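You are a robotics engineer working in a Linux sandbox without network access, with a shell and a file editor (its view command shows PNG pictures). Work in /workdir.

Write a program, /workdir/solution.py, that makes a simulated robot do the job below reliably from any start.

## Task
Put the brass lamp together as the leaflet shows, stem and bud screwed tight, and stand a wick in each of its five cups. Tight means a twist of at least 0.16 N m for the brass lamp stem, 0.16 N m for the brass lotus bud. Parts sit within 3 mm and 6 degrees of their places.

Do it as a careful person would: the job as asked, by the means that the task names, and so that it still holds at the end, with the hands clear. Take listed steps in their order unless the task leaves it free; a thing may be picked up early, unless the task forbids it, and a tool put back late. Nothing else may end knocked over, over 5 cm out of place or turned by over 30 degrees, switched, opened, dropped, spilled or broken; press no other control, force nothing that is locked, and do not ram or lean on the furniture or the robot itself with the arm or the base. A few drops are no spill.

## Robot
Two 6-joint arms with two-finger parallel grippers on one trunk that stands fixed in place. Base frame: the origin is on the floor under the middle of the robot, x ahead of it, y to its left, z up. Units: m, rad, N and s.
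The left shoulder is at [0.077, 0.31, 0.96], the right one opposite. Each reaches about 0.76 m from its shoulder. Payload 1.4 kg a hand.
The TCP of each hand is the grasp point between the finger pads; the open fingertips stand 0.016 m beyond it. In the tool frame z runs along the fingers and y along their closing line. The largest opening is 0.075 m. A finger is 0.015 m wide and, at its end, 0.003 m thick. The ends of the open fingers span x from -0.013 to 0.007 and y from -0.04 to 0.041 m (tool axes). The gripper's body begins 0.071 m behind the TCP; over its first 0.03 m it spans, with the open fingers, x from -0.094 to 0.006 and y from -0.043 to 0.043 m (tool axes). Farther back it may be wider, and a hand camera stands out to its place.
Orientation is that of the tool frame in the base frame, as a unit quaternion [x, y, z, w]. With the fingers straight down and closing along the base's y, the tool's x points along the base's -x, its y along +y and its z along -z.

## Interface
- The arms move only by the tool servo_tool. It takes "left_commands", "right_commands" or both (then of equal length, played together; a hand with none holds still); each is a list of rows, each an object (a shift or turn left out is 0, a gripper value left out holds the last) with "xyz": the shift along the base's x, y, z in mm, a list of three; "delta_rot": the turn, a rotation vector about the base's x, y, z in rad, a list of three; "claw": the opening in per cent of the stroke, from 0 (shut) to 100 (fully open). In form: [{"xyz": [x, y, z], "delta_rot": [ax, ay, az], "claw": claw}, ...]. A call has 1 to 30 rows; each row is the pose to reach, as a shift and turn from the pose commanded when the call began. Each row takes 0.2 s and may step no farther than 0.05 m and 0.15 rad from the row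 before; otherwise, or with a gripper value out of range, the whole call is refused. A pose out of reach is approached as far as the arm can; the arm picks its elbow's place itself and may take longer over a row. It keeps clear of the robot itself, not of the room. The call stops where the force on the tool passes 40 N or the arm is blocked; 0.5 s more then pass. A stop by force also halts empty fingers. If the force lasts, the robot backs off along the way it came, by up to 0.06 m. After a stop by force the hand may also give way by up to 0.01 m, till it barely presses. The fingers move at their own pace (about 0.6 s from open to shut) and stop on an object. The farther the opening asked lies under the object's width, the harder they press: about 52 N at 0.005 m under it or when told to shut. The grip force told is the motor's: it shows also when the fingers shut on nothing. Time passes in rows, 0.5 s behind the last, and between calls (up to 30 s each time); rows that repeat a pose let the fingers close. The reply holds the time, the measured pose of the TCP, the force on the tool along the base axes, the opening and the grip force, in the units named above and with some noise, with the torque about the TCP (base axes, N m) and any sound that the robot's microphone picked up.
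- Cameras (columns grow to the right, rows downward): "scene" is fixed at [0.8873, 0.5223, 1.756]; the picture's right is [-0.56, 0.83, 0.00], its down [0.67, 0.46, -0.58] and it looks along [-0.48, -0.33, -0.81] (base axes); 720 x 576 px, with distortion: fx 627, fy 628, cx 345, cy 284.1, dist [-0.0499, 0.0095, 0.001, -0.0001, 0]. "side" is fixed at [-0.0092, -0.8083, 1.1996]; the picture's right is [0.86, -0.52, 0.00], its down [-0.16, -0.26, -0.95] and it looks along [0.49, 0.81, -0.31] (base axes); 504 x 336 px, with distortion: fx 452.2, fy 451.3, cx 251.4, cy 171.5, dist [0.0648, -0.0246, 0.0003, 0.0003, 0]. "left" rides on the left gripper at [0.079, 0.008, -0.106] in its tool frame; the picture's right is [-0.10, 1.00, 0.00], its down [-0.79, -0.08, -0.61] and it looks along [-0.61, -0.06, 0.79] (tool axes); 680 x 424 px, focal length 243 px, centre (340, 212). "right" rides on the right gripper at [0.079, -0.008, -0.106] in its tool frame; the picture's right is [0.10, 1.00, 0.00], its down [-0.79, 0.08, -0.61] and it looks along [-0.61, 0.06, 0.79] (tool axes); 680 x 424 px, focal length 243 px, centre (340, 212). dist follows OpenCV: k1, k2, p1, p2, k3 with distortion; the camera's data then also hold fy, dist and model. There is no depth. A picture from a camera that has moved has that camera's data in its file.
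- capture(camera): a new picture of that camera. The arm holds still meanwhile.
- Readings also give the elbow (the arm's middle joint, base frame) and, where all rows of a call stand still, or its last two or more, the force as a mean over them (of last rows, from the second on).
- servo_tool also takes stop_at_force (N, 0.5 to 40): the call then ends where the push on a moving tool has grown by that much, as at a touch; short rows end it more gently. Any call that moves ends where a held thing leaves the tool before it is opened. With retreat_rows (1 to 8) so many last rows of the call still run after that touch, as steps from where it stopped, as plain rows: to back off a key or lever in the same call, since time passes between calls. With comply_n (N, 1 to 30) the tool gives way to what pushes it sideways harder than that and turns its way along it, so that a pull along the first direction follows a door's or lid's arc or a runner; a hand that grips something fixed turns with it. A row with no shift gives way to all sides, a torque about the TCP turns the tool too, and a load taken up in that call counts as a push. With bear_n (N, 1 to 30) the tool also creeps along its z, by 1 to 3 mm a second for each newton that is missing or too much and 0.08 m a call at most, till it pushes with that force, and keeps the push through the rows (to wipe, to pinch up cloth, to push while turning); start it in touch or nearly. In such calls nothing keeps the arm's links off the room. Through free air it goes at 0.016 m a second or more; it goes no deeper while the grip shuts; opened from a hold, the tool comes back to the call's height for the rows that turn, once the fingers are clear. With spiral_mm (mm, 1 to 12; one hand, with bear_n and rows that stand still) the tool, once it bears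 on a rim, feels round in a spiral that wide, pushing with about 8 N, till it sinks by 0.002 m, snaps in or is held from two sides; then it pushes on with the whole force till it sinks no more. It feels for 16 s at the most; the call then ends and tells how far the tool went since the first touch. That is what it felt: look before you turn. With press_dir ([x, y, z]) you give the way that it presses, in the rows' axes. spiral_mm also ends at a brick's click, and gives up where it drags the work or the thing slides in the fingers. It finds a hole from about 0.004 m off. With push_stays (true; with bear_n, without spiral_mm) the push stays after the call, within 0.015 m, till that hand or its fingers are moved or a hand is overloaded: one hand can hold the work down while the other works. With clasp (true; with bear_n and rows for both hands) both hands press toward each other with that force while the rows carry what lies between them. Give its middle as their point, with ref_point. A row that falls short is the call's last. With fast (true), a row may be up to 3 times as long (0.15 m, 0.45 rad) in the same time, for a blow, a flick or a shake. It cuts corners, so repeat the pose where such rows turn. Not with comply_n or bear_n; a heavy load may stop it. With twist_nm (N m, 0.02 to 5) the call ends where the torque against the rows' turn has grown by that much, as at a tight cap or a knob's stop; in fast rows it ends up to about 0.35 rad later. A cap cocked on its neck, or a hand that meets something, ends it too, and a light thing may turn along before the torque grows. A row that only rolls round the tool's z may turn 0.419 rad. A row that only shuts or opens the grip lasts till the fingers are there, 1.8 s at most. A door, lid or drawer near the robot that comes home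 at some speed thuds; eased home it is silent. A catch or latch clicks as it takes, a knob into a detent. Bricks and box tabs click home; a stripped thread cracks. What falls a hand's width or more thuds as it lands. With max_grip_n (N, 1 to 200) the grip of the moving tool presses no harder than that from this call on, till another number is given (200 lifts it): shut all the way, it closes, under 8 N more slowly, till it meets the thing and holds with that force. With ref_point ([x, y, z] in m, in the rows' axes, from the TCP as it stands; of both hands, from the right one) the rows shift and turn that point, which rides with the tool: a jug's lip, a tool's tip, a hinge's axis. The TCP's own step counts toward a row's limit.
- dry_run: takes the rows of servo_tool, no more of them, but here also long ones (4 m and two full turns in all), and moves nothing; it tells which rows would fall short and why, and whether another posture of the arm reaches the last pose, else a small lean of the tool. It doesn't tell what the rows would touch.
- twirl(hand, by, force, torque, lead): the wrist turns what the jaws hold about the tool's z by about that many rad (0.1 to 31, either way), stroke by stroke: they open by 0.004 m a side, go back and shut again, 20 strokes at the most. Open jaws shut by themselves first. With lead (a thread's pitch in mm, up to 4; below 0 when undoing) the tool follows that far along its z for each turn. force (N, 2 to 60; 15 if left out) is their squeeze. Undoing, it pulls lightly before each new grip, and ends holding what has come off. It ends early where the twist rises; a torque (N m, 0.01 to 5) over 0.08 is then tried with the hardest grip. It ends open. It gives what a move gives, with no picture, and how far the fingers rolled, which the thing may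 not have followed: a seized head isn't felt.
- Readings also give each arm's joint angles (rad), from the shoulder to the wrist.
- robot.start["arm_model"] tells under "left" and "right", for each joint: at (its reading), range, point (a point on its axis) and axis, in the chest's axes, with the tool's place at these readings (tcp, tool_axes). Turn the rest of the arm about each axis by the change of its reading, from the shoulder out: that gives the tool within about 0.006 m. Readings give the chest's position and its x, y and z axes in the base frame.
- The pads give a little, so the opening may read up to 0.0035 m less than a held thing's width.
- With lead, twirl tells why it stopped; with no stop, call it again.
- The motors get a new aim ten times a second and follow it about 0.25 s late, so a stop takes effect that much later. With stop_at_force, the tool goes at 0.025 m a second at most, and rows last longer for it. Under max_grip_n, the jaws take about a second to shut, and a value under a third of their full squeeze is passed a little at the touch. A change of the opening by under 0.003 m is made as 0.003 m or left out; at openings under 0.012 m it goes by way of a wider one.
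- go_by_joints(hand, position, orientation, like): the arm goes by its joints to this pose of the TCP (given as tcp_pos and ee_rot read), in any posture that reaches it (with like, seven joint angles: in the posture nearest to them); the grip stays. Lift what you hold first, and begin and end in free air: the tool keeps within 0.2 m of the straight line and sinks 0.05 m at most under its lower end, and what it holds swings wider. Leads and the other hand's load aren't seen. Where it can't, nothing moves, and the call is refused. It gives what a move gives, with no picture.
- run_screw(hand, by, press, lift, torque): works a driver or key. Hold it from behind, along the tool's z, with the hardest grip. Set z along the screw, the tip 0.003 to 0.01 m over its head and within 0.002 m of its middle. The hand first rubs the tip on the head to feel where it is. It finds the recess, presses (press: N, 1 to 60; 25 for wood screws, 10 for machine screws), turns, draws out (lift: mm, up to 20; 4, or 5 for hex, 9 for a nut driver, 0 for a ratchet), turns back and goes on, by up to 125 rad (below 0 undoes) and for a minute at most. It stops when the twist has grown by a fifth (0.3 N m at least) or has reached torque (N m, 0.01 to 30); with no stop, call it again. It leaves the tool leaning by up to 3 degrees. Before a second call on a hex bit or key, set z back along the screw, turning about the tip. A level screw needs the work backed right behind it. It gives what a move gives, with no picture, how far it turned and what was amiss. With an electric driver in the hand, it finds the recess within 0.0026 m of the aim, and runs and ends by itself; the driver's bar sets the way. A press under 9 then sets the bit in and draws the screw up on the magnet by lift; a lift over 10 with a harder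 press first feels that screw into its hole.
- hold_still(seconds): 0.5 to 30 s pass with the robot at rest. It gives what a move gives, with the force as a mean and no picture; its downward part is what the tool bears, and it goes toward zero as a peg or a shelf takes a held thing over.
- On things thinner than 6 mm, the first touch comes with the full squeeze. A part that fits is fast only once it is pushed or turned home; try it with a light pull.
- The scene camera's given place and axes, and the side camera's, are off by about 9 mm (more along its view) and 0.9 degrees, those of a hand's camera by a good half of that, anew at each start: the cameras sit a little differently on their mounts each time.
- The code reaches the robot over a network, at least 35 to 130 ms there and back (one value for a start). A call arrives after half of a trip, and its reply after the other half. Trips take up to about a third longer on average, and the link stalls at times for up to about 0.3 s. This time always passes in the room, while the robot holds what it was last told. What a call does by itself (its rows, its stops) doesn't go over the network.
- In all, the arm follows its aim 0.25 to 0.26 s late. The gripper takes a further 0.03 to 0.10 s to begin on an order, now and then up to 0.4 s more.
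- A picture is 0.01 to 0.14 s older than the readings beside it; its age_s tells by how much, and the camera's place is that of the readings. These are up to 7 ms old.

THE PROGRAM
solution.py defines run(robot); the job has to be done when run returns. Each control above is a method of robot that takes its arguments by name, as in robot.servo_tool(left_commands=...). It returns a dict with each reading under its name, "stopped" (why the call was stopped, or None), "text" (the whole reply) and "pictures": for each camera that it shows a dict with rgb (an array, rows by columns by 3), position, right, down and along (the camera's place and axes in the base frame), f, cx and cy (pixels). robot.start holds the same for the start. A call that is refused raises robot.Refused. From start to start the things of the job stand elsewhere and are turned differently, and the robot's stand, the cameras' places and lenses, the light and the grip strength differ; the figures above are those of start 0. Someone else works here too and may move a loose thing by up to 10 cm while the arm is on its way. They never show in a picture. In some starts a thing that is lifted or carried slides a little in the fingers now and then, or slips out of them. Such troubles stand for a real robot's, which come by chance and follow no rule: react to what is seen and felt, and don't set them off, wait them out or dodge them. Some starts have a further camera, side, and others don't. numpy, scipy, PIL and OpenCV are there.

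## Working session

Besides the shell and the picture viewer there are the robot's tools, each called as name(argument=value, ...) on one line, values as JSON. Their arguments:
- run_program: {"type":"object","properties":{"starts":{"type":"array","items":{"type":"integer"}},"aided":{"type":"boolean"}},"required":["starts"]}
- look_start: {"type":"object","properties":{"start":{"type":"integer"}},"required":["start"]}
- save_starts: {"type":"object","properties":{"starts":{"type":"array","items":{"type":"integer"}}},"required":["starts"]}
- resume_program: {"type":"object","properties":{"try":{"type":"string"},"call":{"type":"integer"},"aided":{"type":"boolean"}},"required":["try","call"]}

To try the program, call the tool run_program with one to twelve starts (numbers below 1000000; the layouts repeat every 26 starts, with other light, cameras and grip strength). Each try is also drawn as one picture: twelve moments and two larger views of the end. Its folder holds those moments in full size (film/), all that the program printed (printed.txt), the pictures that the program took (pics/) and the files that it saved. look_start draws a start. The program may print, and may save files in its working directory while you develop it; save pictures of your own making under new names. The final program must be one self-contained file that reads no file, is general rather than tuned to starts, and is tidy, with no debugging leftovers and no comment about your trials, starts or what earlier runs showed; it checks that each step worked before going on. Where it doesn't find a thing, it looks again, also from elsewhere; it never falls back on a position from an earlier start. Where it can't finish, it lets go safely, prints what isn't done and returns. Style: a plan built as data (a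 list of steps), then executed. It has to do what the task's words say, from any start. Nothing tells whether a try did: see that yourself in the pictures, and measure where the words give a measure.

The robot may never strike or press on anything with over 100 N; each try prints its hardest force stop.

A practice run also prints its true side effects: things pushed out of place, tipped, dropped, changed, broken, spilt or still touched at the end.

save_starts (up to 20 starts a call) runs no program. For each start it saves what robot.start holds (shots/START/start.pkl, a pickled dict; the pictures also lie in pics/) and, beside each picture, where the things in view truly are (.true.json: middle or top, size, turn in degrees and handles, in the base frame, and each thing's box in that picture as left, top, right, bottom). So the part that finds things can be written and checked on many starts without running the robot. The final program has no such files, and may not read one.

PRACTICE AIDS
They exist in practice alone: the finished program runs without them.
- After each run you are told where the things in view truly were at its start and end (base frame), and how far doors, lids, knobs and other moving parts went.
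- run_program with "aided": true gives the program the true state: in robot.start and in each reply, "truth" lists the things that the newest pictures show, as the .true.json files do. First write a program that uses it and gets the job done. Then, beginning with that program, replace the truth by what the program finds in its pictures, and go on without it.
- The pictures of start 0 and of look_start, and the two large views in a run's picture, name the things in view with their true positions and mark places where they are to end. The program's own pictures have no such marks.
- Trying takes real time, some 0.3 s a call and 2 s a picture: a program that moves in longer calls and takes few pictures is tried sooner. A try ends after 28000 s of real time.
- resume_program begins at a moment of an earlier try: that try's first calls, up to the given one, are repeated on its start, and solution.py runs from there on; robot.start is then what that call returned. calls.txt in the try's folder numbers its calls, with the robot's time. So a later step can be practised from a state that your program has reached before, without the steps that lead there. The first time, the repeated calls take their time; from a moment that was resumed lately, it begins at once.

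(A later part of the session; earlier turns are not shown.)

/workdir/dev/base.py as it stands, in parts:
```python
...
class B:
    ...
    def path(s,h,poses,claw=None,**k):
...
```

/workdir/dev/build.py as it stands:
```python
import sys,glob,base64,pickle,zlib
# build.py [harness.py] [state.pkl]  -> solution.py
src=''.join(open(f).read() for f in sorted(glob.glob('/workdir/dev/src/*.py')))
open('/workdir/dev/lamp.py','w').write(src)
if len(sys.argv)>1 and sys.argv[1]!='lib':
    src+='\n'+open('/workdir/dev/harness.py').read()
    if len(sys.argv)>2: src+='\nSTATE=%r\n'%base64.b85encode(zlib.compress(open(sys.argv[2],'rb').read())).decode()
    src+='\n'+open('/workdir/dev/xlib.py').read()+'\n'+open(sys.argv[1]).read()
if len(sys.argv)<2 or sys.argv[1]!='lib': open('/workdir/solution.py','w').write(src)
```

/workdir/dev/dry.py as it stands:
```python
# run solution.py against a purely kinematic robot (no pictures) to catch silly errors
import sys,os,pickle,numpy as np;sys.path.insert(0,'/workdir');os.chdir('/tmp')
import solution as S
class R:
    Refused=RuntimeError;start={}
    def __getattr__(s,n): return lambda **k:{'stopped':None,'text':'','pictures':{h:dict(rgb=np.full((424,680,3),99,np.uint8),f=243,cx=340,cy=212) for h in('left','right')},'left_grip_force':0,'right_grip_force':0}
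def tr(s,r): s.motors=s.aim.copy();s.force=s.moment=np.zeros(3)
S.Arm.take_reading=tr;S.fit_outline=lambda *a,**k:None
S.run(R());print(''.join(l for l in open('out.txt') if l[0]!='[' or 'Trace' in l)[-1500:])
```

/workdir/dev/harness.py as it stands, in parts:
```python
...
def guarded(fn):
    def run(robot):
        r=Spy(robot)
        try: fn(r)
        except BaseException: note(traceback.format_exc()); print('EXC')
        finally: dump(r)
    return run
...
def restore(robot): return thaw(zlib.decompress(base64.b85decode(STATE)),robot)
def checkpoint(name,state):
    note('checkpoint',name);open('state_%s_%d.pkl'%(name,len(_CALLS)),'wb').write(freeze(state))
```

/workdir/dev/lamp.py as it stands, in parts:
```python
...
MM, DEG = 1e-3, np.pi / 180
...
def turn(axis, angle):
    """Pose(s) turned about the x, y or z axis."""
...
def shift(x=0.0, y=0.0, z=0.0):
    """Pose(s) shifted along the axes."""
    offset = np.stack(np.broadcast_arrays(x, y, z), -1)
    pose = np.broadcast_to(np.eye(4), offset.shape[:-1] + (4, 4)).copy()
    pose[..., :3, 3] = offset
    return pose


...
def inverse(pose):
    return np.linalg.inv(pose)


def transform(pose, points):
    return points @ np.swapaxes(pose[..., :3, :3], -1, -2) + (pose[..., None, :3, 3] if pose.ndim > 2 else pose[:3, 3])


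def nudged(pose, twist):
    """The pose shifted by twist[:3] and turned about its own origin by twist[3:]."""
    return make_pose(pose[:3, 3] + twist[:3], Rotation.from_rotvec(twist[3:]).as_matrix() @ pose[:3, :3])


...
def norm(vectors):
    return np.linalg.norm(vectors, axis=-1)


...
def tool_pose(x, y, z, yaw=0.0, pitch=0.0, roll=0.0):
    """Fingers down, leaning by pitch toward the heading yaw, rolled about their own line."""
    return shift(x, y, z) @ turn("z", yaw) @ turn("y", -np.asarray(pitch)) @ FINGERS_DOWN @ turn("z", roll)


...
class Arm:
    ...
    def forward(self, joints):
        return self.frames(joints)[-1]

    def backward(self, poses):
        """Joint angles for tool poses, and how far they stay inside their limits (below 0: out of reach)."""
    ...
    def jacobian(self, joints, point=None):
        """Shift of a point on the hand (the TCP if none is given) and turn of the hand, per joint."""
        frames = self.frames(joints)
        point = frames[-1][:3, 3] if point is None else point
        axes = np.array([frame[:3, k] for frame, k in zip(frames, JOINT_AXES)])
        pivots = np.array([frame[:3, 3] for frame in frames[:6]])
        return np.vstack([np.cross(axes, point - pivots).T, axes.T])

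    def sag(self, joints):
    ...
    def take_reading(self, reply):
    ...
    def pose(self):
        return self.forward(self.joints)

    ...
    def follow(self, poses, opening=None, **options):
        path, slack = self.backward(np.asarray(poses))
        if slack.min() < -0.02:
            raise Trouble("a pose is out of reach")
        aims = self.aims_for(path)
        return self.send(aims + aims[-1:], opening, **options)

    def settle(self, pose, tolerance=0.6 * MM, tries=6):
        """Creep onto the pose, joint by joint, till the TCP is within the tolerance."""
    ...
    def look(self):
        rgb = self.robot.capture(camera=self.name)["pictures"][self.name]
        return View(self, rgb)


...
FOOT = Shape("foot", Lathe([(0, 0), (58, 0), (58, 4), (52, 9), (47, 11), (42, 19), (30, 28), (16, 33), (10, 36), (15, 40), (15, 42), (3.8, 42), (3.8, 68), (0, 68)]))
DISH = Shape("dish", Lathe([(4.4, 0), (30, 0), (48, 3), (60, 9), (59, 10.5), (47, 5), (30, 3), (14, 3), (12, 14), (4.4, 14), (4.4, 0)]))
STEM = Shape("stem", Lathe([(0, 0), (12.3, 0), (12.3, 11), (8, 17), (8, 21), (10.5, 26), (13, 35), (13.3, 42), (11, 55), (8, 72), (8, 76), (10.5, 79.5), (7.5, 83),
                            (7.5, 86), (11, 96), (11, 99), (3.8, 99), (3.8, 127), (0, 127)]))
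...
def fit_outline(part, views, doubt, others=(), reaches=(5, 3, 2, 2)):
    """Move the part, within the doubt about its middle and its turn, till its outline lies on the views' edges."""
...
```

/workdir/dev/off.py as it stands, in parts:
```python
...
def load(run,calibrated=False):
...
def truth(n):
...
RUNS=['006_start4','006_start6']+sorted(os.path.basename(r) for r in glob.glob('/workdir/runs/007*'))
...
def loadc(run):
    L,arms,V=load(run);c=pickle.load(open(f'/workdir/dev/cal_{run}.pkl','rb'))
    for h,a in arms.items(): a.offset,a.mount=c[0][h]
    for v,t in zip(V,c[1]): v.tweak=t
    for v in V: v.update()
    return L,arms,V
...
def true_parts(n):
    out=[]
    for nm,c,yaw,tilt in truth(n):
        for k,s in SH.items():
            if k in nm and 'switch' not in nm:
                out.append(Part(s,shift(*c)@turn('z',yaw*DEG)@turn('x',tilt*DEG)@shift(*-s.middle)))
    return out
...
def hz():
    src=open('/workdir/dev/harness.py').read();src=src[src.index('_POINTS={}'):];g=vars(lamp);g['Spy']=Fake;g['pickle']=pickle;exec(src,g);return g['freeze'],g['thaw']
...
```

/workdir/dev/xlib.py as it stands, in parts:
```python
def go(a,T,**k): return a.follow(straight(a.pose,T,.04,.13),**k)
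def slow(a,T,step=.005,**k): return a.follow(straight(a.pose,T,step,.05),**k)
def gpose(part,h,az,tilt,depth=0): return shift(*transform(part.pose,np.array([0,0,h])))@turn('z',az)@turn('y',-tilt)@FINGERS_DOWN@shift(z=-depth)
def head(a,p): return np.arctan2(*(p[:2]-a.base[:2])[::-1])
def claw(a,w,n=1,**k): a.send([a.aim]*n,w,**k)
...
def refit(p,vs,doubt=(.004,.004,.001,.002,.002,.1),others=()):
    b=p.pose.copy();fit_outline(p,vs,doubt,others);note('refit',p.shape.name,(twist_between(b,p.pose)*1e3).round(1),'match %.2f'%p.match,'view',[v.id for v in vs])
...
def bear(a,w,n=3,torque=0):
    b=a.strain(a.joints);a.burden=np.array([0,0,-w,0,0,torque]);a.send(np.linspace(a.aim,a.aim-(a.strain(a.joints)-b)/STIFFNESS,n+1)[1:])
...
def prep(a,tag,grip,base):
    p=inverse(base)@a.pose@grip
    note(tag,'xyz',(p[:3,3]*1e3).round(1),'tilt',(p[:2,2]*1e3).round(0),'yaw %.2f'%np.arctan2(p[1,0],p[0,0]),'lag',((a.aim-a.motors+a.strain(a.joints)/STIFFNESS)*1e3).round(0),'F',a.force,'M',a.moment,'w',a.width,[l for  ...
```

```bash
cd /workdir && cat runs/012_start8/out.txt | cut -c1-230 | grep -v '^ *[~^]'
```

```text
[8] settle [ 0.8  0.8  0.9  4.5 -4.6 -0.5] -> [-0.   1.   1.   3.7 -2.5  1.8] 6
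[10] hover xyz [ 0.2  1.4 73. ] tilt [-2. -4.] yaw 0.38 lag [-1.  0. -0. 11. -0. -0.] F [-0.5  0.2 -3.1] M [ 0.03  0.01 -0.01] w 0.023 []
[11] down 0.068 xyz [ 0.8  2.2 69.9] tilt [-6. -8.] yaw 0.38 lag [-2. 14.  5.  3. -2.  1.] F [ 0.7  2.  -1.6] M [-0.03  0.1  -0.02] w 0.023 []
[12] down 0.065 xyz [-0.8  0.7 65.8] tilt [-0. -4.] yaw 0.38 lag [-2. 15.  2.  4. -4. -1.] F [ 1.4  1.8 -1.1] M [-0.03  0.02 -0.03] w 0.023 []
[13] down 0.062 xyz [ 0.2  1.  65. ] tilt [-4. -6.] yaw 0.38 lag [-4. 18.  5. -3. -5. -9.] F [ 0.1  1.2 -1.8] M [0.01 0.07 0.06] w 0.023 []
[14] down 0.059 xyz [ 0.1  0.7 60.5] tilt [-4. -4.] yaw 0.38 lag [-4. 16.  3. -1.  4. -3.] F [-1.5 -0.9 -2.2] M [ 0.    0.04 -0.02] w 0.023 []
[15] down 0.056 xyz [-0.1  3.5 58.2] tilt [  1. -12.] yaw 0.38 lag [ -2.  13.  10.   1.  -1. -10.] F [-0.8 -0.9 -3.2] M [-0.02  0.16  0.04] w 0.023 []
[16] press xyz [ 0.4  4.1 59.9] tilt [ -0. -13.] yaw 0.38 lag [-1. -4. -3. 16. -4. -6.] F [-0.1  0.  -1.1] M [-0.01  0.1   0.03] w 0.023 []
[19] turn xyz [ 1.4  1.6 59.2] tilt [ 10. -14.] yaw 0.50 lag [ -9.  11. -17.  28.  28. -51.] F [-3.1 -1.6 -0.6] M [ 0.05  0.01 -0.59] w 0.023 []
[20] turn xyz [ 0.1  0.1 59. ] tilt [16. -4.] yaw 0.67 lag [ -7.   9.  -7.  14.  26. -49.] F [-3.4 -2.6 -1.7] M [ 0.12  0.09 -0.45] w 0.023 []
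[21] turn xyz [ 1.8 -0.2 58.8] tilt [ 4. -0.] yaw 0.85 lag [ -7.  12. -13.  20.  25. -34.] F [-3.2 -2.7 -1.3] M [ 0.07  0.03 -0.34] w 0.023 []
[24] turn xyz [ 0.4  1.2 59.6] tilt [ 0. -4.] yaw 0.55 lag [  5. -12.  11.  -6.  -6.   2.] F [3.  3.  2.7] M [-0.05  0.1   0.07] w 0.023 []
[25] turn xyz [-0.3  1.5 59.3] tilt [-1. -4.] yaw 0.22 lag [  6.  11. -12.  17. -14.  12.] F [ 0.2 -1.5 -0.9] M [-0.16  0.05  0.06] w 0.023 []
[26] turn xyz [ 0.2  1.3 59.2] tilt [-4. -3.] yaw -0.11 lag [  4.  15. -19.  24. -12.  16.] F [-1.5 -3.  -0.6] M [-0.13 -0.01  0.04] w 0.023 []
[28] checkpoint turned
[35] checkpoint free
```

```bash
cd /workdir/dev
cat > x_m4.py <<'E'
def main(robot):
    arms,P,grip=restore(robot);r,l=arms['right'],arms['left'];g=lambda s:[p for p in P if p.shape is s][0];a=l
    foot,dish,stem=g(FOOT),g(DISH),g(STEM)
    foot.pose=shift(0,-.002)@foot.pose;stem.pose=foot.pose@shift(z=.0595)
    az=head(a,foot.middle);G=lambda d,dz=0:gpose(stem,.092+dz,az+d,15*DEG,.004)
    go(a,tool_pose(.30,.22,1.0,-.3,.5),opening=.045);go(a,G(0,.06));v=a.look();go(a,G(1.5,.06));refit(stem,[v,a.look()],(.003,.003,.002,.002,.002,.1));stem.pose=shift(*stem.pose[:3,3]);base=stem.pose@shift(z=-.0595)
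    go(r,tool_pose(.31,.0,.87,1.0,1.1));r.look()
    go(a,G(1.7,.06));slow(a,G(1.7),.01);total=0
    for s in range(10):
        a.burden[:]=0;settle(a,G(1.7));claw(a,0);grip=inverse(a.pose)@stem.pose;a.burden_point=grip[:3,3];a.burden[2]=1.5
        for k in range(4):
            ds=1.7-.6*(k+np.linspace(.2,1,5));a.follow([G(d) for d in ds]);total+=.6;prep(a,'turn %.1f'%total,grip,base)
        stem.pose[2,3]=(a.pose@grip)[2,3]
        bear(a,0);claw(a,.04);r.look();a.follow([G(d) for d in np.linspace(-.7,1.7,20)])
    checkpoint('tight',(arms,P,grip))
run=guarded(main)
E
python3 build.py x_m4.py ../runs/012_start8/state_free_35.pkl && python3 dry.py; tail -1 ../runs/012_start8/calls.txt
```

```text
140 158.2 s capture
```

resume_program(try="012_start8", call=140)

```text
start 8: the program ran to its end; ended at 356 s after 126 calls; force stops 0; side effects: none; picture: runs/013_start8/film.png
truly, at the start (base frame, m): brass lamp foot middle [0.419, 0.18, 0.784], turned 116.0 degrees; brass drip dish middle [0.445, -0.01, 0.771], turned -90.0 degrees; five-cup lamp ring middle [0.405, -0.13, 0.772], turned -90.0 degrees; cotton wick middle [0.374, -0.24, 0.779], turned -162.0 degrees; cotton wick middle [0.493, -0.134, 0.779], turned -36.0 degrees; cotton wick middle [0.344, -0.02, 0.779], turned -144.0 degrees; cotton wick middle [0.525, -0.041, 0.768], turned -89.0 degrees; cotton wick middle [0.265, -0.141, 0.756], turned 91.0 degrees; brass lamp stem middle [0.475, -0.21, 0.827], turned -90.0 degrees; brass lotus bud middle [0.413, -0.226, 0.777], turned 22.0 degrees; sponge middle [0.35, -0.59, 0.766]; lamp parts board middle [0.405, -0.095, 0.762], turned -90.0 degrees; yellow sari doll middle [0.642, 0.051, 0.841], turned 90.0 degrees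; lights switch middle [0.625, -0.476, 0.802], turned to 24.0 degrees (shut 0.0, open 24.0); carousel switch middle [0.624, -0.429, 0.802], turned to -0.0 degrees (shut 0.0, open 24.0); speed dial middle [0.625, -0.543, 0.813], turned to 60.0 degrees (shut 0.0, open 120.0)
truly, at the end (base frame, m): brass lamp foot middle [0.417, 0.179, 0.784], turned 105.0 degrees; brass drip dish middle [0.416, 0.179, 0.799], turned -84.0 degrees; five-cup lamp ring middle [0.405, -0.13, 0.772], turned -90.0 degrees; cotton wick middle [0.374, -0.24, 0.779], turned -162.0 degrees; cotton wick middle [0.493, -0.134, 0.779], turned -36.0 degrees; cotton wick middle [0.344, -0.02, 0.779], turned -144.0 degrees; cotton wick middle [0.525, -0.041, 0.768], turned -89.0 degrees; cotton wick middle [0.265, -0.141, 0.756], turned 91.0 degrees; brass lamp stem middle [0.417, 0.179, 0.869], turned -87.0 degrees; brass lotus bud middle [0.413, -0.226, 0.777], turned 22.0 degrees; lamp parts board middle [0.405, -0.095, 0.762], turned -90.0 degrees; yellow sari doll middle [0.642, 0.051, 0.841], turned 90.0 degrees; clay dancer figurine middle [0.591, 0.387, 0.823], turned 2.0 degrees; lamp leaflet middle [0.396, 0.522, 0.883], turned -85.0 degrees; small potted plant middle [0.623, -0.164, 0.825], turned -90.0 degrees; blue-frocked doll rider middle [0.806, 0.109, 0.868], turned to -0.0 degrees (shut -70.0, open 70.0)
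truly, parts that move: lights switch turns from 0 (shut) to 24 (open) degrees: 24 at the start, 24 to 24 on the way, 24 at the end; carousel switch turns from 0 (shut) to 24 (open) degrees: -0 at the start, -0 to -0 on the way, -0 at the end; speed dial turns from 0 (shut) to 120 (open) degrees: 60 at the start, 60 to 60 on the way, 60 at the end; blue-frocked doll rider turns from -70 (shut) to 70 (open) degrees: -0 at the start, -0 to -0 on the way, -0 at the end; rose-frocked doll rider turns from -70 (shut) to 70 (open) degrees: -0 at the start, -0 to -0 on the way, -0 at the end; swing switch turns from 0 (shut) to 24 (open) degrees: -0 at the start, -0 to -0 on the way, -0 at the end; umbrella switch turns from 0 (shut) to 24 (open) degrees: -0 at the start, -0 to -0 on the way, -0 at the end
```

```bash
cd /workdir && cat runs/013_start8/out.txt | cut -c1-230 | grep -v '^ *[~^]'
```

```text
[5] refit stem [ -0.7  -0.1   1.5  -1.4   1.7 -67.4] match 0.48 view [0, 1]
[14] settle [-0.4 -0.4 -0.3 -2.7  0.6  0.9] -> [ 0.1  0.4 -0.2  0.3 -0.5  0.7] 5
[16] turn 0.6 xyz [ 0.5  1.4 59.7] tilt [-1. -4.] yaw -0.58 lag [  1. -14.  13.  -5.  -5.  23.] F [ 1.6 -0.3  0.4] M [-0.23 -0.28  0.05] w 0.023 []
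[17] turn 1.2 xyz [ 1.2  1.7 59.3] tilt [-0. -3.] yaw -1.20 lag [ -2. -16.  14.  -7.   2.   9.] F [3.1 0.  0.8] M [-0.27 -0.11  0.06] w 0.023 []
[18] turn 1.8 xyz [ 3.4  0.8 59.5] tilt [-8.  3.] yaw -1.79 lag [-2.  1. -3. 14.  2. 18.] F [0.3 0.3 0.5] M [-0.29  0.19  0.07] w 0.023 []
[19] turn 2.4 xyz [ 4.2 -0.8 58.8] tilt [-6. 12.] yaw -2.39 lag [-5.  6. -5. 14.  7. 16.] F [-0.9  0.9  0.1] M [-0.22  0.18  0.07] w 0.023 []
[27] settle [-0.2  2.5 -0.7 -0.4  4.   4.9] -> [ 0.3 -0.3 -0.4 -1.1 -1.9  0.5] 4
[29] turn 3.0 xyz [ 1.   1.2 59.2] tilt [-4. -3.] yaw -0.60 lag [  2. -12.   5.   4.  -8.  14.] F [ 1.  -0.8  1.6] M [-0.05 -0.01  0.04] w 0.023 []
[30] turn 3.6 xyz [ 1.4  1.9 59. ] tilt [-5. -4.] yaw -1.20 lag [  1. -11.   3.   3.  -6.  14.] F [ 2.8 -0.6  0.8] M [-0.15 -0.04  0.05] w 0.023 []
[31] turn 4.2 xyz [ 2.4  1.  58.8] tilt [-4.  1.] yaw -1.80 lag [-0. -0. -6. 17.  2. 12.] F [-0.8  0.5 -0.9] M [-0.19  0.06  0.06] w 0.023 []
[32] turn 4.8 xyz [ 4.2 -0.5 58.6] tilt [-9.  7.] yaw -2.40 lag [ -2.   9. -13.  21.   4.  12.] F [-3.3  2.7 -0.3] M [-0.36  0.25  0.03] w 0.023 []
[37] settle [-0.5  2.4 -0.1 -0.2  3.5  7.2] -> [-0.2  0.3 -0.2  1.8  0.7 -0.2] 1
[39] turn 5.4 xyz [ 0.5  1.2 58.7] tilt [-0. -4.] yaw -0.59 lag [ -1. -13.  11.  -2.  -9.  17.] F [ 2.5 -0.8 -0.2] M [-0.14 -0.22  0.07] w 0.023 []
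[40] turn 6.0 xyz [ 1.6  1.4 58.9] tilt [-4. -5.] yaw -1.19 lag [  1. -12.  10.  -1.  -7.  16.] F [ 3.  -0.3  1.5] M [-0.19 -0.08  0.05] w 0.023 []
[41] turn 6.6 xyz [ 2.7  1.5 58.7] tilt [-5. -2.] yaw -1.80 lag [-0.  0. -1. 13. -0. 12.] F [-1.   1.7  0.8] M [-0.17  0.07  0.04] w 0.023 []
[42] turn 7.2 xyz [ 5.2 -0.1 58.6] tilt [-15.   5.] yaw -2.40 lag [ -2.  14. -14.  22.   2.  11.] F [-1.6  0.8  1.1] M [-0.16  0.2   0.04] w 0.023 []
[52] settle [-0.4  2.3 -0.1  0.1  4.8  4.4] -> [-0.1 -0.2  0.4 -1.2 -0.3  1.2] 6
[54] turn 7.8 xyz [ 1.1  1.2 58.5] tilt [-2. -2.] yaw -0.59 lag [ 1. -9.  7.  0. -9. 17.] F [ 1.5  1.  -0.2] M [-0.22 -0.11  0.03] w 0.023 []
[55] turn 8.4 xyz [ 1.4  0.7 58.4] tilt [-4. -4.] yaw -1.19 lag [ 1. -9.  6. -1. -8. 21.] F [ 1.6  0.2 -0.3] M [-0.22  0.03  0.1 ] w 0.023 []
[56] turn 9.0 xyz [ 2.6  0.9 58. ] tilt [-4.  1.] yaw -1.79 lag [-2.  3. -6. 16.  2. 14.] F [0.3 0.5 0.1] M [-0.27  0.06  0.05] w 0.023 []
[57] turn 9.6 xyz [ 4.1 -0.9 58.1] tilt [-9.  7.] yaw -2.39 lag [ -3.  10. -10.  17.   4.  16.] F [-4.4  1.3 -0.2] M [-0.15 -0.04  0.1 ] w 0.023 []
[63] settle [-0.7  2.4 -0.1  0.7  6.2  7.9] -> [-0.1 -0.1  0.2 -0.9  0.4 -1.1] 2
[65] turn 10.2 xyz [ 0.2  0.  58.3] tilt [2. 0.] yaw -0.60 lag [ -2. -12.  12.  -3.  -7.  14.] F [ 5.7 -2.5  2.6] M [0.36 0.48 0.06] w 0.023 []
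[66] turn 10.8 xyz [ 1.1  0.9 58. ] tilt [ 0. -2.] yaw -1.19 lag [  0. -12.  10.  -2.  -3.  17.] F [3.5 0.4 0.9] M [-0.26 -0.04  0.01] w 0.023 []
[67] turn 11.4 xyz [ 2.2  1.4 57.3] tilt [-0.  2.] yaw -1.79 lag [-4.  0. -2. 14.  4. 16.] F [-2.3  1.2 -0.2] M [-0.25  0.18  0.05] w 0.023 []
[68] turn 12.0 xyz [ 4.1 -0.6 57.5] tilt [-9.  6.] yaw -2.39 lag [ -3.  12. -12.  21.   6.  17.] F [0.  0.9 1.7] M [-0.26  0.31  0.04] w 0.023 []
[73] settle [-1.   2.7 -0.1  1.3  3.1  6.7] -> [-0.3  0.2  0.3 -1.6 -0.6  1.8] 1
[75] turn 12.6 xyz [ 0.6  1.1 57.8] tilt [-1. -3.] yaw -0.60 lag [ -2. -13.  13.  -3.  -7.  12.] F [ 1.9 -0.5  1. ] M [-0.23 -0.21  0.09] w 0.023 []
[76] turn 13.2 xyz [ 2.1  1.8 57.6] tilt [-5. -2.] yaw -1.20 lag [ -2. -12.  11.  -0.  -2.  12.] F [1.9 0.5 0.3] M [-0.26 -0.06  0.08] w 0.023 []
[77] turn 13.8 xyz [ 3.8  0.3 57.5] tilt [-9.  5.] yaw -1.80 lag [-2.  1. -2. 18.  4. 14.] F [ 0.1  1.2 -0.3] M [-0.27  0.07  0.04] w 0.023 []
[78] turn 14.4 xyz [ 4.5 -1.5 57.1] tilt [-9. 12.] yaw -2.40 lag [-3.  8. -7. 17.  9. 11.] F [-2.2  1.2  0.3] M [-0.19  0.17  0.05] w 0.023 []
[83] settle [-1.2  2.4 -0.6 -0.8  7.5  4.8] -> [ 0.1  0.1 -0.1 -1.9 -1.7  1.8] 1
[85] turn 15.0 xyz [ 1.   1.7 57.1] tilt [-2. -7.] yaw -0.59 lag [ -1. -13.  11.  -2.  -8.  19.] F [2.5 0.6 1.6] M [-0.17 -0.18  0.05] w 0.023 []
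[86] turn 15.6 xyz [ 2.9  2.1 56.9] tilt [-11.  -6.] yaw -1.19 lag [-2. -9.  5.  4. -5. 16.] F [-0.4  0.1 -0.3] M [-0.2  -0.09  0.06] w 0.023 []
[87] turn 16.2 xyz [ 3.8  0.2 56.7] tilt [-12.   2.] yaw -1.79 lag [ 0.  2. -5. 19.  2. 16.] F [1.3 0.7 0.9] M [-0.4   0.19  0.04] w 0.023 []
[88] turn 16.8 xyz [ 4.6 -1.5 56.5] tilt [-11.  11.] yaw -2.39 lag [-3.  8. -6. 16.  7. 16.] F [-1.8  0.6  0.4] M [-0.25  0.33  0.07] w 0.023 []
[93] settle [-0.4  2.1 -0.1 -2.4  2.8  7.6] -> [-0.4  0.2 -0.  -0.1  4.  -1.1] 1
[95] turn 17.4 xyz [ 1.3  1.3 56.8] tilt [-6. -3.] yaw -0.60 lag [ 1. -9.  7.  3. -8.  9.] F [ 1.  -0.6  0.5] M [ 0.17  0.25 -0.07] w 0.023 []
[96] turn 18.0 xyz [ 1.7  1.  56.6] tilt [-6. -3.] yaw -1.19 lag [  1. -11.   8.  -1.  -7.  17.] F [3.3 1.  1.9] M [-0.4   0.    0.03] w 0.023 []
[97] turn 18.6 xyz [ 1.4  0.7 56.5] tilt [-2.  2.] yaw -1.76 lag [-0.  2. -3. 12. -9. 47.] F [-0.3 -1.2  1.6] M [-0.04 -0.1   0.3 ] w 0.023 []
[98] turn 19.2 xyz [ 2.5  1.6 56.2] tilt [-3. -3.] yaw -2.35 lag [ -0.   9.  -8.  16. -15.  56.] F [-3.5  0.7  0. ] M [ 0.12 -0.14  0.47] w 0.023 []
[103] settle [-0.8  2.3 -0.4 -0.1  4.6  3.8] -> [-0.1 -0.3 -0.2  0.6 -1.3  2.2] 1
[105] turn 19.8 xyz [ 2.9  1.5 56.4] tilt [-10.   0.] yaw -0.55 lag [ -5.  -9.   5.   0. -12.  63.] F [ 2.2 -1.4  1.6] M [0.05 0.01 0.55] w 0.023 []
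[106] turn 20.4 xyz [ 6.3  1.1 56.2] tilt [-15.  -1.] yaw -1.18 lag [ -1. -13.   7.  12.  -8.  28.] F [ 0.4 -1.1  0.1] M [-0.01  0.06  0.17] w 0.023 []
[107] turn 21.0 xyz [ 3.8  0.7 56. ] tilt [-7.  3.] yaw -1.74 lag [ -2.   2.  -6.  20. -10.  68.] F [-0.5 -0.6  0.2] M [-0.03 -0.03  0.58] w 0.023 []
[108] turn 21.6 xyz [ 1.4  4.  55.4] tilt [ -3. -11.] yaw -2.35 lag [ -2.  14. -17.  15. -19.  55.] F [-3.4 -0.2 -0.5] M [0.01 0.01 0.48] w 0.023 []
[117] settle [-1.1  2.6 -0.   1.3  8.1  4.2] -> [ 0.2 -0.3 -0.  -1.6 -0.7  0.8] 5
[119] turn 22.2 xyz [ 1.9  1.3 55.5] tilt [-6. -5.] yaw -0.58 lag [ -1. -12.  10.  -5. -15.  33.] F [ 3.5 -1.4  0.8] M [0.12 0.29 0.2 ] w 0.023 []
[120] turn 22.8 xyz [ 2.9 -0.2 55.3] tilt [-7.  4.] yaw -1.14 lag [ -1. -14.  12.  -5. -15.  68.] F [ 2.3 -1.5  0.8] M [ 0.03 -0.01  0.63] w 0.023 []
[121] turn 23.4 xyz [ 1.4  0.3 54.8] tilt [-1.  2.] yaw -1.77 lag [-1. -0. -2. 12. -9. 42.] F [-1.3 -1.4  1.8] M [ 0.11 -0.06  0.33] w 0.023 []
[122] turn 24.0 xyz [-0.2  2.1 55.1] tilt [ 4. -4.] yaw -2.34 lag [ -2.  10.  -9.  11. -17.  66.] F [-0.7 -0.6  1.3] M [ 0.05 -0.11  0.59] w 0.023 []
[126] checkpoint tight
```

```bash
cd /workdir/dev
python3 - <<'E'
from off import *
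import glob
for run in RUNS:
    L,arms,V=load(run);R={h:[] for h in arms}
    for a in arms.values(): a.take_reading(L['start']);a.aim=a.motors.copy()
    for n,k,o in L['calls']:
        for h,a in arms.items():
            if h+'_commands' in k:
                rows=k[h+'_commands'];T=a.forward(a.aim);aims=a.backward(np.array([nudged(T,np.r_[np.array(r['xyz'])*MM,r['delta_rot']]) for r in rows]))[0];a.aim=aims[-1];a.take_reading(o)
                if len(rows)>5 and norm(aims[-1]-aims[0])>.01:
                    d=aims[-2]-aims[-3];d2=aims[-3]-aims[-4];old=lamp.SAG;lamp.SAG=np.ones(6);tau=a.sag(a.motors);lamp.SAG=old
                    R[h].append(np.c_[np.where((abs(d)>.004)&(d*d2>0),np.sign(d),np.nan),(a.aim-a.motors)*1e3,tau,d])
    s=run[9:]
    for h in R:
        X=np.array(R[h]);y=X[...,0]*X[...,1];s+='  %s sd%s'%(np.nanmedian(y,0).round(0),np.nanstd(y,0).round(0))
    print(s)
    if run==RUNS[0]: ALL=[]
    ALL+=R['left']+R['right']
X=np.array(ALL)
for j in range(6):
    x=X[:,j][~np.isnan(X[:,j,0])];A=np.c_[x[:,0],x[:,0]*abs(x[:,2]),np.ones(len(x)),x[:,2],x[:,3]*100];c=np.linalg.lstsq(A,x[:,1],rcond=None)[0];print(j,c.round(2),(x[:,1]-A@c).std().round(2),abs(x[:,2]).mean().round(2))
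E
python3 - <<'E'
from off import *
for n in range(26):
    t=truth(n);g=lambda k:[x for x in t if k in x[0]]
    s=g('stem')[0];yaw=(s[2]+90)*DEG
    B=shift(*s[1][:2])@turn('z',yaw)@shift(-.07,.115);I=inverse(B)
    print(n,'%.3f %.3f %.0f'%(*B[:2,3],yaw/DEG),*['%s(%.3f,%.3f,%.0f)'%(k[:4],*transform(I,g(k)[0][1])[:2],g(k)[0][2]-yaw/DEG) for k in('board','foot','leaflet','sari','plant','sponge','lights') if g(k)])
E
```

```text
4  [ 8. 12.  8.  9.  5.  7.] sd[5. 5. 5. 3. 4. 5.]  [4. 8. 8. 8. 5. 5.] sd[1. 5. 5. 5. 2. 2.]
6  [ 7. 10.  9. 10.  3.  5.] sd[1. 3. 4. 4. 2. 2.]  [ 3. 10. 10.  7.  9.  9.] sd[3. 2. 5. 4. 2. 4.]
0  [ 3. 10. 10. 10.  7.  6.] sd[2. 6. 8. 4. 2. 3.]  [ 5. 11. 10.  5.  6.  7.] sd[2. 5. 6. 5. 3. 2.]
1  [ 4.  7. 12. 10.  8.  6.] sd[3. 3. 7. 6. 3. 3.]  [ 6. 12.  9.  3.  7.  8.] sd[6. 3. 6. 5. 4. 6.]
12  [ 5.  7. 14.  6.  7.  6.] sd[6. 3. 6. 4. 1. 6.]  [ 4. 12. 10.  5.  5.  6.] sd[ 3.  6. 12.  6.  2.  4.]
14  [ 4.  8. 12.  4. 10.  6.] sd[5. 4. 7. 7. 4. 4.]  [4. 9. 8. 6. 6. 9.] sd[ 2.  5. 10.  6.  3.  3.]
17  [ 6. 10.  5.  5.  8. 10.] sd[4. 5. 5. 5. 5. 5.]  [ 4. 12. 10.  5.  7.  8.] sd[2. 6. 6. 4. 1. 2.]
2  [ 3.  9. 12.  7.  8.  4.] sd[5. 3. 7. 6. 3. 3.]  [4. 9. 9. 6. 5. 6.] sd[4. 3. 7. 6. 3. 2.]
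25  [ 6. 11. 11.  8.  7.  8.] sd[2. 4. 5. 3. 3. 4.]  [ 4.  8.  7.  8.  8. 10.] sd[3. 5. 6. 4. 3. 3.]
3  [-1. 12.  4.  3.  8.  6.] sd[3. 5. 5. 4. 2. 5.]  [ 4. 15. 10.  9.  7.  8.] sd[4. 6. 9. 6. 2. 4.]
5  [ 5. 13. 14. 12.  7.  9.] sd[ 5.  6. 10.  5.  3.  3.]  [ 4. 11.  9.  9.  5.  7.] sd[3. 4. 5. 4. 2. 5.]
7  [ 4. 10. 10.  2.  9.  7.] sd[3. 4. 4. 3. 2. 3.]  [ 6. 11. 14.  8.  7.  5.] sd[ 9. 11. 12.  7.  4.  6.]
8  [ 4.  8. 11.  1.  7.  5.] sd[2. 4. 5. 5. 2. 2.]  [ 4. 11. 11.  6.  8.  7.] sd[4. 4. 5. 4. 3. 2.]
9  [ 7.  7. 12. 11.  6.  6.] sd[5. 4. 7. 5. 3. 5.]  [ 6. 11.  8.  5.  7.  7.] sd[4. 3. 4. 5. 3. 4.]
0 [4.   0.   0.11 0.   0.14] 4.23 0.0
1 [ 6.6   0.46  1.44 -0.12  0.1 ] 4.83 7.19
2 [  3.51   0.82 -12.77   2.25   0.48] 7.14 5.38
3 [ 3.33  5.42  1.23 -2.19  0.26] 5.29 0.46
4 [  7.14 -32.14  -0.2  -28.94   0.19] 2.97 0.04
5 [   6.57 1331.96    0.04 1540.96    0.07] 4.07 0.0
0 0.555 -0.095 0 foot(-0.003,0.269,-66) leaf(-0.006,0.610,-85) spon(-0.055,-0.495,0)
1 0.405 -0.045 0 boar(0.000,0.000,-90) foot(0.054,0.274,-135) sari(0.237,0.146,90) spon(-0.055,-0.495,0) ligh(0.220,-0.381,0)
2 0.405 -0.045 0 boar(0.000,0.000,-90) foot(0.024,0.298,-159) sari(0.237,0.146,90) spon(-0.055,-0.495,0) ligh(0.220,-0.381,0)
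3 0.450 -0.197 -1 boar(-0.000,-0.000,-90) foot(-0.019,0.266,-50) leaf(-0.031,0.597,-91) plan(0.224,-0.063,-89)
4 0.445 -0.083 -3 boar(0.001,0.001,-90) foot(-0.039,0.298,172) spon(-0.019,-0.508,3)
5 0.410 0.022 -3 boar(0.001,-0.000,-90) foot(-0.040,0.279,-125) sari(0.225,0.141,93) spon(-0.033,-0.514,3) ligh(0.235,-0.386,3)
6 0.501 -0.109 -3 boar(-0.000,0.000,-90) foot(0.015,0.310,27) spon(-0.026,-0.483,3)
7 0.455 -0.045 0 boar(0.000,0.000,-90) foot(0.018,0.277,-113) spon(-0.055,-0.495,0) ligh(0.220,-0.381,0)
8 0.405 -0.095 0 boar(0.000,-0.000,-90) foot(0.014,0.275,116) sari(0.237,0.146,90) spon(-0.055,-0.495,0) ligh(0.220,-0.381,0)
9 0.505 -0.195 0 boar(0.000,0.000,-90) foot(-0.005,0.291,41) spon(-0.055,-0.495,0)
10 0.403 -0.142 -1 boar(-0.000,-0.000,-90) foot(0.013,0.283,106) sari(0.236,0.147,91) plan(0.221,-0.068,-89)
11 0.465 -0.151 0 boar(0.000,0.000,-90) foot(0.007,0.308,-148) spon(-0.065,-0.489,0)
12 0.505 -0.145 0 foot(0.028,0.278,172) leaf(-0.008,0.599,-94) spon(-0.055,-0.495,0)
13 0.451 -0.128 -2 boar(0.001,0.001,-90) foot(-0.029,0.251,23) sari(0.236,0.137,92) spon(-0.033,-0.514,2)
14 0.512 -0.002 2 boar(-0.001,-0.000,-90) foot(0.032,0.290,161) spon(-0.079,-0.486,-2)
15 0.505 -0.095 0 boar(0.000,-0.000,-90) foot(0.052,0.311,31) spon(-0.055,-0.495,0)
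16 0.403 -0.099 1 boar(-0.001,-0.001,-90) foot(-0.004,0.278,-14) sari(0.242,0.146,89) plan(0.219,-0.069,-91)
17 0.453 -0.006 -4 boar(-0.000,-0.001,-90) foot(0.041,0.336,174) spon(-0.019,-0.486,4) ligh(0.247,-0.353,4)
18 0.405 -0.145 0 boar(0.000,0.000,-90) foot(0.061,0.251,100) sari(0.237,0.146,90) plan(0.218,-0.069,-90)
19 0.405 -0.045 0 boar(0.000,0.000,-90) foot(0.024,0.279,115) sari(0.237,0.146,90) spon(-0.055,-0.495,0) ligh(0.220,-0.381,0)
20 0.457 -0.182 5 boar(0.001,0.000,-90) foot(0.089,0.270,-66) leaf(0.061,0.615,-97) sari(0.245,0.112,85) plan(0.208,-0.101,-95)
21 0.455 -0.145 0 boar(0.000,0.000,-90) foot(0.034,0.310,-112) sari(0.237,0.146,90) spon(-0.055,-0.495,0)
22 0.555 -0.145 0 foot(-0.012,0.280,132) leaf(-0.027,0.628,-90) spon(-0.055,-0.495,0)
23 0.409 -0.148 3 boar(-0.000,-0.000,-90) foot(-0.005,0.290,92) sari(0.240,0.136,87) plan(0.210,-0.077,-93)
24 0.459 -0.086 0 boar(0.000,0.000,-90) foot(0.000,0.259,67) spon(-0.059,-0.504,0)
25 0.397 -0.047 5 boar(-0.000,0.001,-90) foot(0.108,0.314,-105) sari(0.257,0.126,85) plan(0.219,-0.087,-95)
```

```bash
cd /workdir/dev && python3 - <<'E'
from off import *
RES=[];G=[]
for run in RUNS:
    L,arms,V=load(run);R={h:[] for h in arms}
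    for a in arms.values(): a.take_reading(L['start']);a.aim=a.motors.copy()
    for n,k,o in L['calls']:
        for h,a in arms.items():
            if h+'_commands' in k:
                rows=k[h+'_commands'];T=a.forward(a.aim);aims=a.backward(np.array([nudged(T,np.r_[np.array(r['xyz'])*MM,r['delta_rot']]) for r in rows]))[0];a.aim=aims[-1];a.take_reading(o)
                if len(rows)>5 and norm(aims[-1]-aims[0])>.01:
                    d=aims[-2]-aims[-3];d2=aims[-3]-aims[-4];old=lamp.SAG;lamp.SAG=np.ones(6);tau=a.sag(a.motors);lamp.SAG=old
                    Ji=np.linalg.inv(a.jacobian(a.motors))@linalg.block_diag(np.eye(3),a.pose[:3,:3])
                    for j in range(6):
                        if abs(d[j])>.003 and d[j]*d2[j]>0: R[h].append((j,np.sign(d[j]),(a.aim-a.motors)[j]*1e3,tau[j],d[j]*100,*Ji[j]))
    for h in R:
        X=np.array(R[h]);E=np.eye(6)[X[:,0].astype(int)]
        A=np.c_[X[:,5:],E*X[:,1:2],(E*X[:,3:4])[:,1:4]];y=X[:,2];pr=np.r_[np.zeros(6),5,10,10,8,7,7,0,0,0];W=np.diag(np.r_[[.3]*3,[.2]*3,[.7]*6,1,1,.3])**2
        c=pr+np.linalg.solve(A.T@A+W,A.T@(y-A@pr));r=y-A@c;print(run[9:],h[0],c[:6].round(1),c[6:12].round(0),c[12:].round(1),r.std().round(1));RES.append(np.c_[X[:,:5],r]);G.append(c)
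X=np.vstack(RES);print(np.mean(G,0).round(1),np.std(G,0).round(1))
for j in range(6):
    x=X[X[:,0]==j];A=np.c_[x[:,1],x[:,1]*abs(x[:,3]),x[:,4],np.ones(len(x))];c=np.linalg.lstsq(A,x[:,5],rcond=None)[0];print(j,x[:,5].std().round(1),c.round(2),(x[:,5]-A@c).std().round(1))
E
```

```text
4 l [-0.8 -0.4 -0.9 -0.1  3.  -0.5] [ 6.  5. 10.  9.  7.  6.] [ 0.8 -1.2  0.6] 3.2
4 r [-1.3 -0.1 -1.  -0.9  0.8  0.9] [ 3.  7. 10.  8.  6.  6.] [ 0.7 -1.5  4.7] 3.2
6 l [-0.3  0.2 -1.7 -1.1  5.5 -1.1] [ 6. 11. 10.  9.  6.  6.] [-0.2 -1.   2.6] 2.1
6 r [ 0.4  0.  -0.4  0.5 -1.6  1.3] [ 4. 10.  9.  9.  8.  9.] [ 0.1 -0.7  2.3] 3.3
0 l [ 0.3  0.3 -0.7  0.3  1.5 -1.5] [ 5.  8. 10. 10.  7.  7.] [ 0.3 -1.3  3.8] 3.5
0 r [-0.5 -0.5 -1.9  2.1  1.1 -0.5] [ 5. 11. 10.  8.  8.  7.] [ 0.  -1.4  6.5] 3.0
1 l [ 0.8 -0.5  0.2  1.6 -6.   0.4] [ 5.  8. 10. 10.  5.  6.] [ 0.  -0.   6.2] 4.0
1 r [ 1.   0.  -0.2 -0.6 -1.6 -1.2] [ 7. 13.  9.  6.  8.  9.] [-0.4  0.4  2. ] 4.8
12 l [ 0.1  1.4  0.5 -0.9  0.3  1. ] [ 4.  9. 14.  4.  8.  5.] [ 0.5  0.3 -2.6] 3.3
12 r [-0.9 -0.  -1.2 -1.2  6.6  0.2] [ 4. 13. 10.  4.  7.  7.] [-0.2 -1.   0.4] 5.6
14 l [ 1.3  1.  -3.3 -1.   1.8 -2.5] [ 5. 11. 11. 13.  9.  6.] [-0.3 -1.6  6.7] 4.1
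14 r [ 1.  -1.3 -0.5  1.8 -2.3  2.1] [ 6.  9. 10.  5.  6.  8.] [ 0.1 -0.5  8.6] 4.7
17 l [-1.4  1.1 -1.2 -0.3  1.5  0.9] [ 4. 10.  6.  9.  8.  7.] [ 0.5 -2.4  2.6] 4.0
17 r [-0.8  0.1 -0.2  0.7  1.3 -1.2] [ 3. 10. 10.  5.  8.  8.] [ 0.2 -0.6 -1.4] 3.8
2 l [-0.4  1.1 -2.6 -1.8  2.7 -0.5] [ 2.  8. 13. 12.  7.  4.] [ 0.5 -2.1  4.9] 3.4
2 r [-1.   0.3  0.2  1.2  0.4 -1.3] [4. 7. 8. 3. 6. 7.] [ 0.7 -1.4  9.4] 3.2
25 l [ 0.8 -0.5  0.3  2.6 -2.9  0.3] [ 5.  9. 11.  9.  5.  9.] [ 0.4 -0.5  5.3] 2.0
25 r [-0.5 -1.2 -0.3  2.4  1.3  1.3] [ 3.  8.  9.  8.  9. 10.] [ 0.4 -0.9 -0.5] 3.0
3 l [ 0.6  0.6 -3.2 -2.5  1.6 -0.6] [ 1. 11.  6.  8.  9.  6.] [ 0.1 -1.8 10.2] 3.4
3 r [-0.9 -0.  -0.9 -1.2  6.2 -0.3] [ 3. 12.  9. 10.  8.  8.] [  0.1  -0.7 -15.5] 5.0
5 l [ 1.7  1.2 -2.2 -3.4  0.8 -2.1] [ 6. 10. 12. 12.  9.  8.] [ 0.3 -2.   7.9] 3.6
5 r [ 0.2  0.5 -0.5  0.4  0.7 -2.5] [ 4. 11.  8. 10.  5.  9.] [-0.3  0.  -5.2] 3.6
7 l [-0.8  0.5  1.8 -0.3 -2.2 -0.5] [ 5.  9. 11.  2.  8.  6.] [ 0.5  0.  -3.9] 3.0
7 r [-0.5  0.7 -0.5 -0.7  5.8 -1.2] [ 7.  9. 14.  7.  9.  9.] [ 0.1 -0.8  2.5] 7.4
8 l [ 0.2  0.6 -1.4 -0.5 -0.5 -1.2] [ 3.  9. 12.  8.  7.  5.] [ 0.3 -1.5  2.9] 3.1
8 r [-0.4 -0.1 -1.1 -0.1  3.3  1.6] [ 4. 11.  9.  6.  8.  7.] [-0.1 -0.7  1.9] 3.3
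9 l [ 0.4 -0.   2.   1.4 -2.  -0.5] [ 8.  9. 10.  9.  6.  7.] [ -0.1   2.  -12.3] 4.2
9 r [ 0.   0.4 -0.3  0.1  2.6 -1.6] [ 6. 11.  7.  5.  8.  8.] [-0.1  0.2  0.8] 3.4
[-0.1  0.2 -0.8 -0.   1.1 -0.4  4.6  9.6  9.9  7.9  7.3  7.1  0.2 -0.8  1.8] [0.8 0.7 1.2 1.4 2.9 1.2 1.6 1.8 1.9 2.7 1.3 1.3 0.3 0.9 5.8]
0 3.9 [-0.61 -0.    0.11 -0.3 ] 3.8
1 4.2 [-3.15  0.45  0.   -0.51] 4.0
2 5.4 [ 2.87 -0.84  0.39  0.41] 5.3
3 3.7 [-1.55  1.13  0.28  0.41] 3.6
4 2.8 [-0.81  7.35  0.24 -0.03] 2.8
5 3.5 [ -0.6  -26.75   0.06  -0.07] 3.5
```

```bash
cd /workdir/dev && python3 - <<'E'
from off import *
L=pickle.load(open('../runs/011_start8/log.pkl','rb'));arms=hz()[1](open('s8.pkl','rb').read(),None)[0]
for i,(n,k,o) in enumerate(L['calls']):
    for h,a in arms.items():
        if h+'_commands' in k:
            r=k[h+'_commands'][-1];m=a.motors.copy();am=a.aim.copy();a.aim=a.backward(nudged(a.forward(a.aim),np.r_[np.array(r['xyz'])*MM,r['delta_rot']]))[0];a.take_reading(o)
            if 4<=i<11 or 44<=i<51 or 60<=i<67: print(i,'daim',((a.aim-am)*1e3).round(1),'moved',((a.motors-m)*1e3).round(1),'lag',((a.aim-a.motors)*1e3).round(1))
print(L['calls'][5][2]['text'])
E
```

```text
4 daim [ -0.3  53.4  36.1 -89.4  -0.6  -0.9] moved [  0.4  55.5  35.7 -89.   -0.9  -2. ] lag [ 0.5 15.3  4.6 -7.8 -4.7  2.7]
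5 daim [ -0.5  -2.1 -15.5   7.8  -3.2   4.4] moved [-1.6  1.3 -0.5 -0.1  0.2  2. ] lag [  1.6  11.9 -10.3   0.1  -8.1   5.1]
6 daim [ 8.8  2.8 -2.9 -0.1 -1.9 -5.1] moved [ 4.3  0.2 -0.5  0.3 -6.2 -0.1] lag [  6.   14.5 -12.7  -0.3  -3.7   0.1]
7 daim [-6.   2.6 -2.4  0.3 12.8 -0.1] moved [-1.2 -0.1  0.2 -3.8  4.3  0.1] lag [  1.2  17.2 -15.4   3.8   4.9  -0.1]
8 daim [-1.2  2.7 -2.7  7.2 -4.9  0.1] moved [-1.1  1.  -0.7  1.1 -0.4 -0.1] lag [  1.1  18.9 -17.4   9.9   0.4   0.1]
9 daim [-1.1  1.7 -2.   2.5 -0.4 -0.1] moved [ -0.1   5.4 -12.9  12.   -1.7   0.1] lag [ 0.1 15.1 -6.5  0.5  1.7 -0.1]
10 daim [ -0.1 -27.3  23.8 -16.3  -1.7   0.1] moved [ 0.6 -2.9  5.1 -6.7 -0.2 -0.1] lag [-0.6 -9.3 12.1 -9.1  0.2  0.1]
44 daim [ -21.9  168.3  -68.  -117.9   14.7  -24.8] moved [ -23.3  165.8  -46.9 -109.7   17.9  -19. ] lag [ -2.9  12.2 -11.2 -15.5   3.3  -1.9]
45 daim [ 13.3  -2.1   1.6   1.3 -12.1  11.8] moved [ 6.   2.2 -1.  -2.6 -2.   1. ] lag [  4.5   7.8  -8.6 -11.5  -6.8   9. ]
46 daim [ 0.9 -7.8 -1.6 -4.1 -1.2  3.1] moved [ 3.  -1.3 -5.3 -1.3 -5.   4. ] lag [  2.4   1.3  -4.9 -14.3  -3.    8.1]
47 daim [-13.3  -1.3  15.4  -2.9  12.2  -8.1] moved [-6.9  0.   1.  -6.4  7.1  0. ] lag [ -4.1  -0.    9.5 -10.8   2.1  -0. ]
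48 daim [  4.1   0.    2.1  20.7 -11.    0. ] moved [ 0.7  0.3  9.5  4.7 -6.7  0.1] lag [-0.7 -0.3  2.1  5.2 -2.1 -0.1]
49 daim [  0.7   0.3 -15.9 -13.7  11.    0.1] moved [ 3.  -0.2 -5.9 -3.3  4.6 -0.1] lag [-3.   0.2 -8.  -5.2  4.3  0.1]
50 daim [ 3.  -0.2 -1.6 13.8 -4.3 -0.1] moved [ 0.4  0.2 -0.6  3.6  0.2  0. ] lag [-0.4 -0.2 -8.9  5.  -0.2 -0. ]
60 daim [ -13.    11.5  105.  -116.4  -13.4    6.9] moved [ -5.   12.   80.2 -88.8  -9.   -0. ] lag [ -7.4  -4.3  -7.9 -55.6  -3.7  -0.3]
61 daim [ -0.3  -2.1 -15.5   0.9  12.2   0.2] moved [-2.5 -0.4  0.8 -3.2  4.9 -0. ] lag [ -5.2  -6.1 -24.2 -51.5   3.7  -0.1]
62 daim [  5.2   7.8  -1.2   5.9 -11.   -0. ] moved [ 2.8  4.9 -0.5 -0.4 -4.8  0.1] lag [ -2.8  -3.2 -25.  -45.2  -2.5  -0.2]
63 daim [ 2.8  2.9 -1.2  8.  11.   0.1] moved [ 0.2  4.2 -0.  -0.1  4.5 -0.1] lag [ -0.2  -4.5 -26.2 -37.2   4.    0. ]
64 daim [  0.2 -28.1  10.5   1.   -4.1  -0.1] moved [ 0.7 -0.5 -1.8  5.7 -1.8 -2. ] lag [ -0.7 -32.2 -14.  -41.8   1.7   1.9]
65 daim [  0.7   9.3  -1.8 -14.8  -1.8   4.8] moved [-0.   0.6 -0.6  0.  -0.   2. ] lag [  0.  -23.5 -15.2 -56.6  -0.1   4.7]
66 daim [-0.   0.6 -0.6 -4.6 -0.  -4.8] moved [ 0.2 -0.2  0.2 -6.7  0.1  0. ] lag [ -0.2 -22.7 -15.9 -54.5  -0.2  -0.1]
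time: 61.9
left_tcp_pos: [0.4409, -0.01, 0.7873]
left_ee_rot: [0.349, 0.909, -0.086, 0.213]
left_ft_force: [-1.8, 1.1, 0.7]
left_moment: [0.01, -0.04, 0.01]
left_grip_width: 0.0449
left_grip_force: 0.1
left_joint angles: [0.677, 0.775, 0.0, 1.559, 0.344, 1.538, -0.049]
left_elbow: [0.2198, 0.1721, 1.1481]
right_tcp_pos: [0.3082, -0.299, 1.0038]
right_ee_rot: [-0.007, 0.986, 0.004, 0.169]
right_ft_force: [2.0, 1.4, 1.3]
right_moment: [-0.04, -0.03, -0.07]
right_grip_width: 0.0749
right_grip_force: 0.1
right_joint angles: [0.0, -0.234, 0.0, 1.932, 1.103, 1.56, -0.014]
right_elbow: [0.019, -0.3002, 1.2171]
left joints allow a turn about the tool's z of: [1.92, -2.094]
chest position: [0.0001, -0.0, 0.96]
chest axes: [[1.0, 0.0, 0.0], [0.0, 1.0, 0.0], [0.0, 0.0, 1.0]]
```

```bash
cd /workdir/dev && python3 - <<'E'
from off import *
import json
for n in range(26):
    t=truth(n);g=lambda k:[x for x in t if k in x[0]];s=g('stem')[0];B=shift(*s[1][:2])@turn('z',(s[2]+90)*DEG)@shift(-.07,.115);b=B[:2,3];seen={}
    for f in glob.glob(f'../shots/{n}/pics/*.true.json'):
        for x in json.load(open(f))['things']: seen[x['name']]=x
    o='%d '%n
    for k,x in seen.items():
        if 'leaflet' in k:
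            C=transform(turn('z',x['yaw']*DEG),np.array([[i*x['size'][0]/2,j*x['size'][1]/2,0] for i in(-1,1) for j in(-1,1)]))[:,:2]+x['centre'][:2]-b
            o+='leaf x %.3f %.3f y %.3f foot y %.3f x %.3f'%(C[:,0].min(),C[:,0].max(),C[:,1].min(),*(g('foot')[0][1][:2]-b)[::-1])
        elif not any(w in k for w in('lamp','wick','brass','switch','dial','sponge')): o+=' | %s %s %s'%(k[:12],(x['centre'][:2]-b).round(2),x.get('size'))
    if 'leaf' in o or n in(10,16):print(o[:250])
E
grep -h -o "lamp leaflet middle [^;]*" ../runs/*/printed.txt | head -3; python3 - <<'E'
import sys;sys.path.insert(0,'/workdir/dev')
from off import *
L,arms,V=loadc('007_start8');V=V[:17]
p=true_parts(8)[4];t=time.time()
for i in range(10): fit_outline(p,V[8:13],[.01]*3+[.1]*3)
print((time.time()-t)/200)
E
```

```text
0 leaf x -0.120 0.108 y 0.392 foot y 0.269 x -0.003
3  | small potted [ 0.22 -0.07] [0.225, 0.105, 0.138]leaf x -0.125 0.083 y 0.385 foot y 0.266 x -0.014
10  | small potted [ 0.22 -0.07] [0.225, 0.105, 0.138] | yellow sari  [0.24 0.14] [0.085, 0.075, 0.17]
12 leaf x -0.119 0.103 y 0.383 foot y 0.278 x 0.028
16  | small potted [ 0.22 -0.06] [0.225, 0.105, 0.138] | yellow sari  [0.24 0.15] [0.085, 0.075, 0.17]
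20  | small potted [ 0.22 -0.08] [0.225, 0.105, 0.138]leaf x -0.097 0.111 y 0.404 foot y 0.277 x 0.065 | yellow sari  [0.23 0.13] [0.085, 0.075, 0.17]
22 leaf x -0.123 0.070 y 0.418 foot y 0.280 x -0.012
0.0005819296836853027
```

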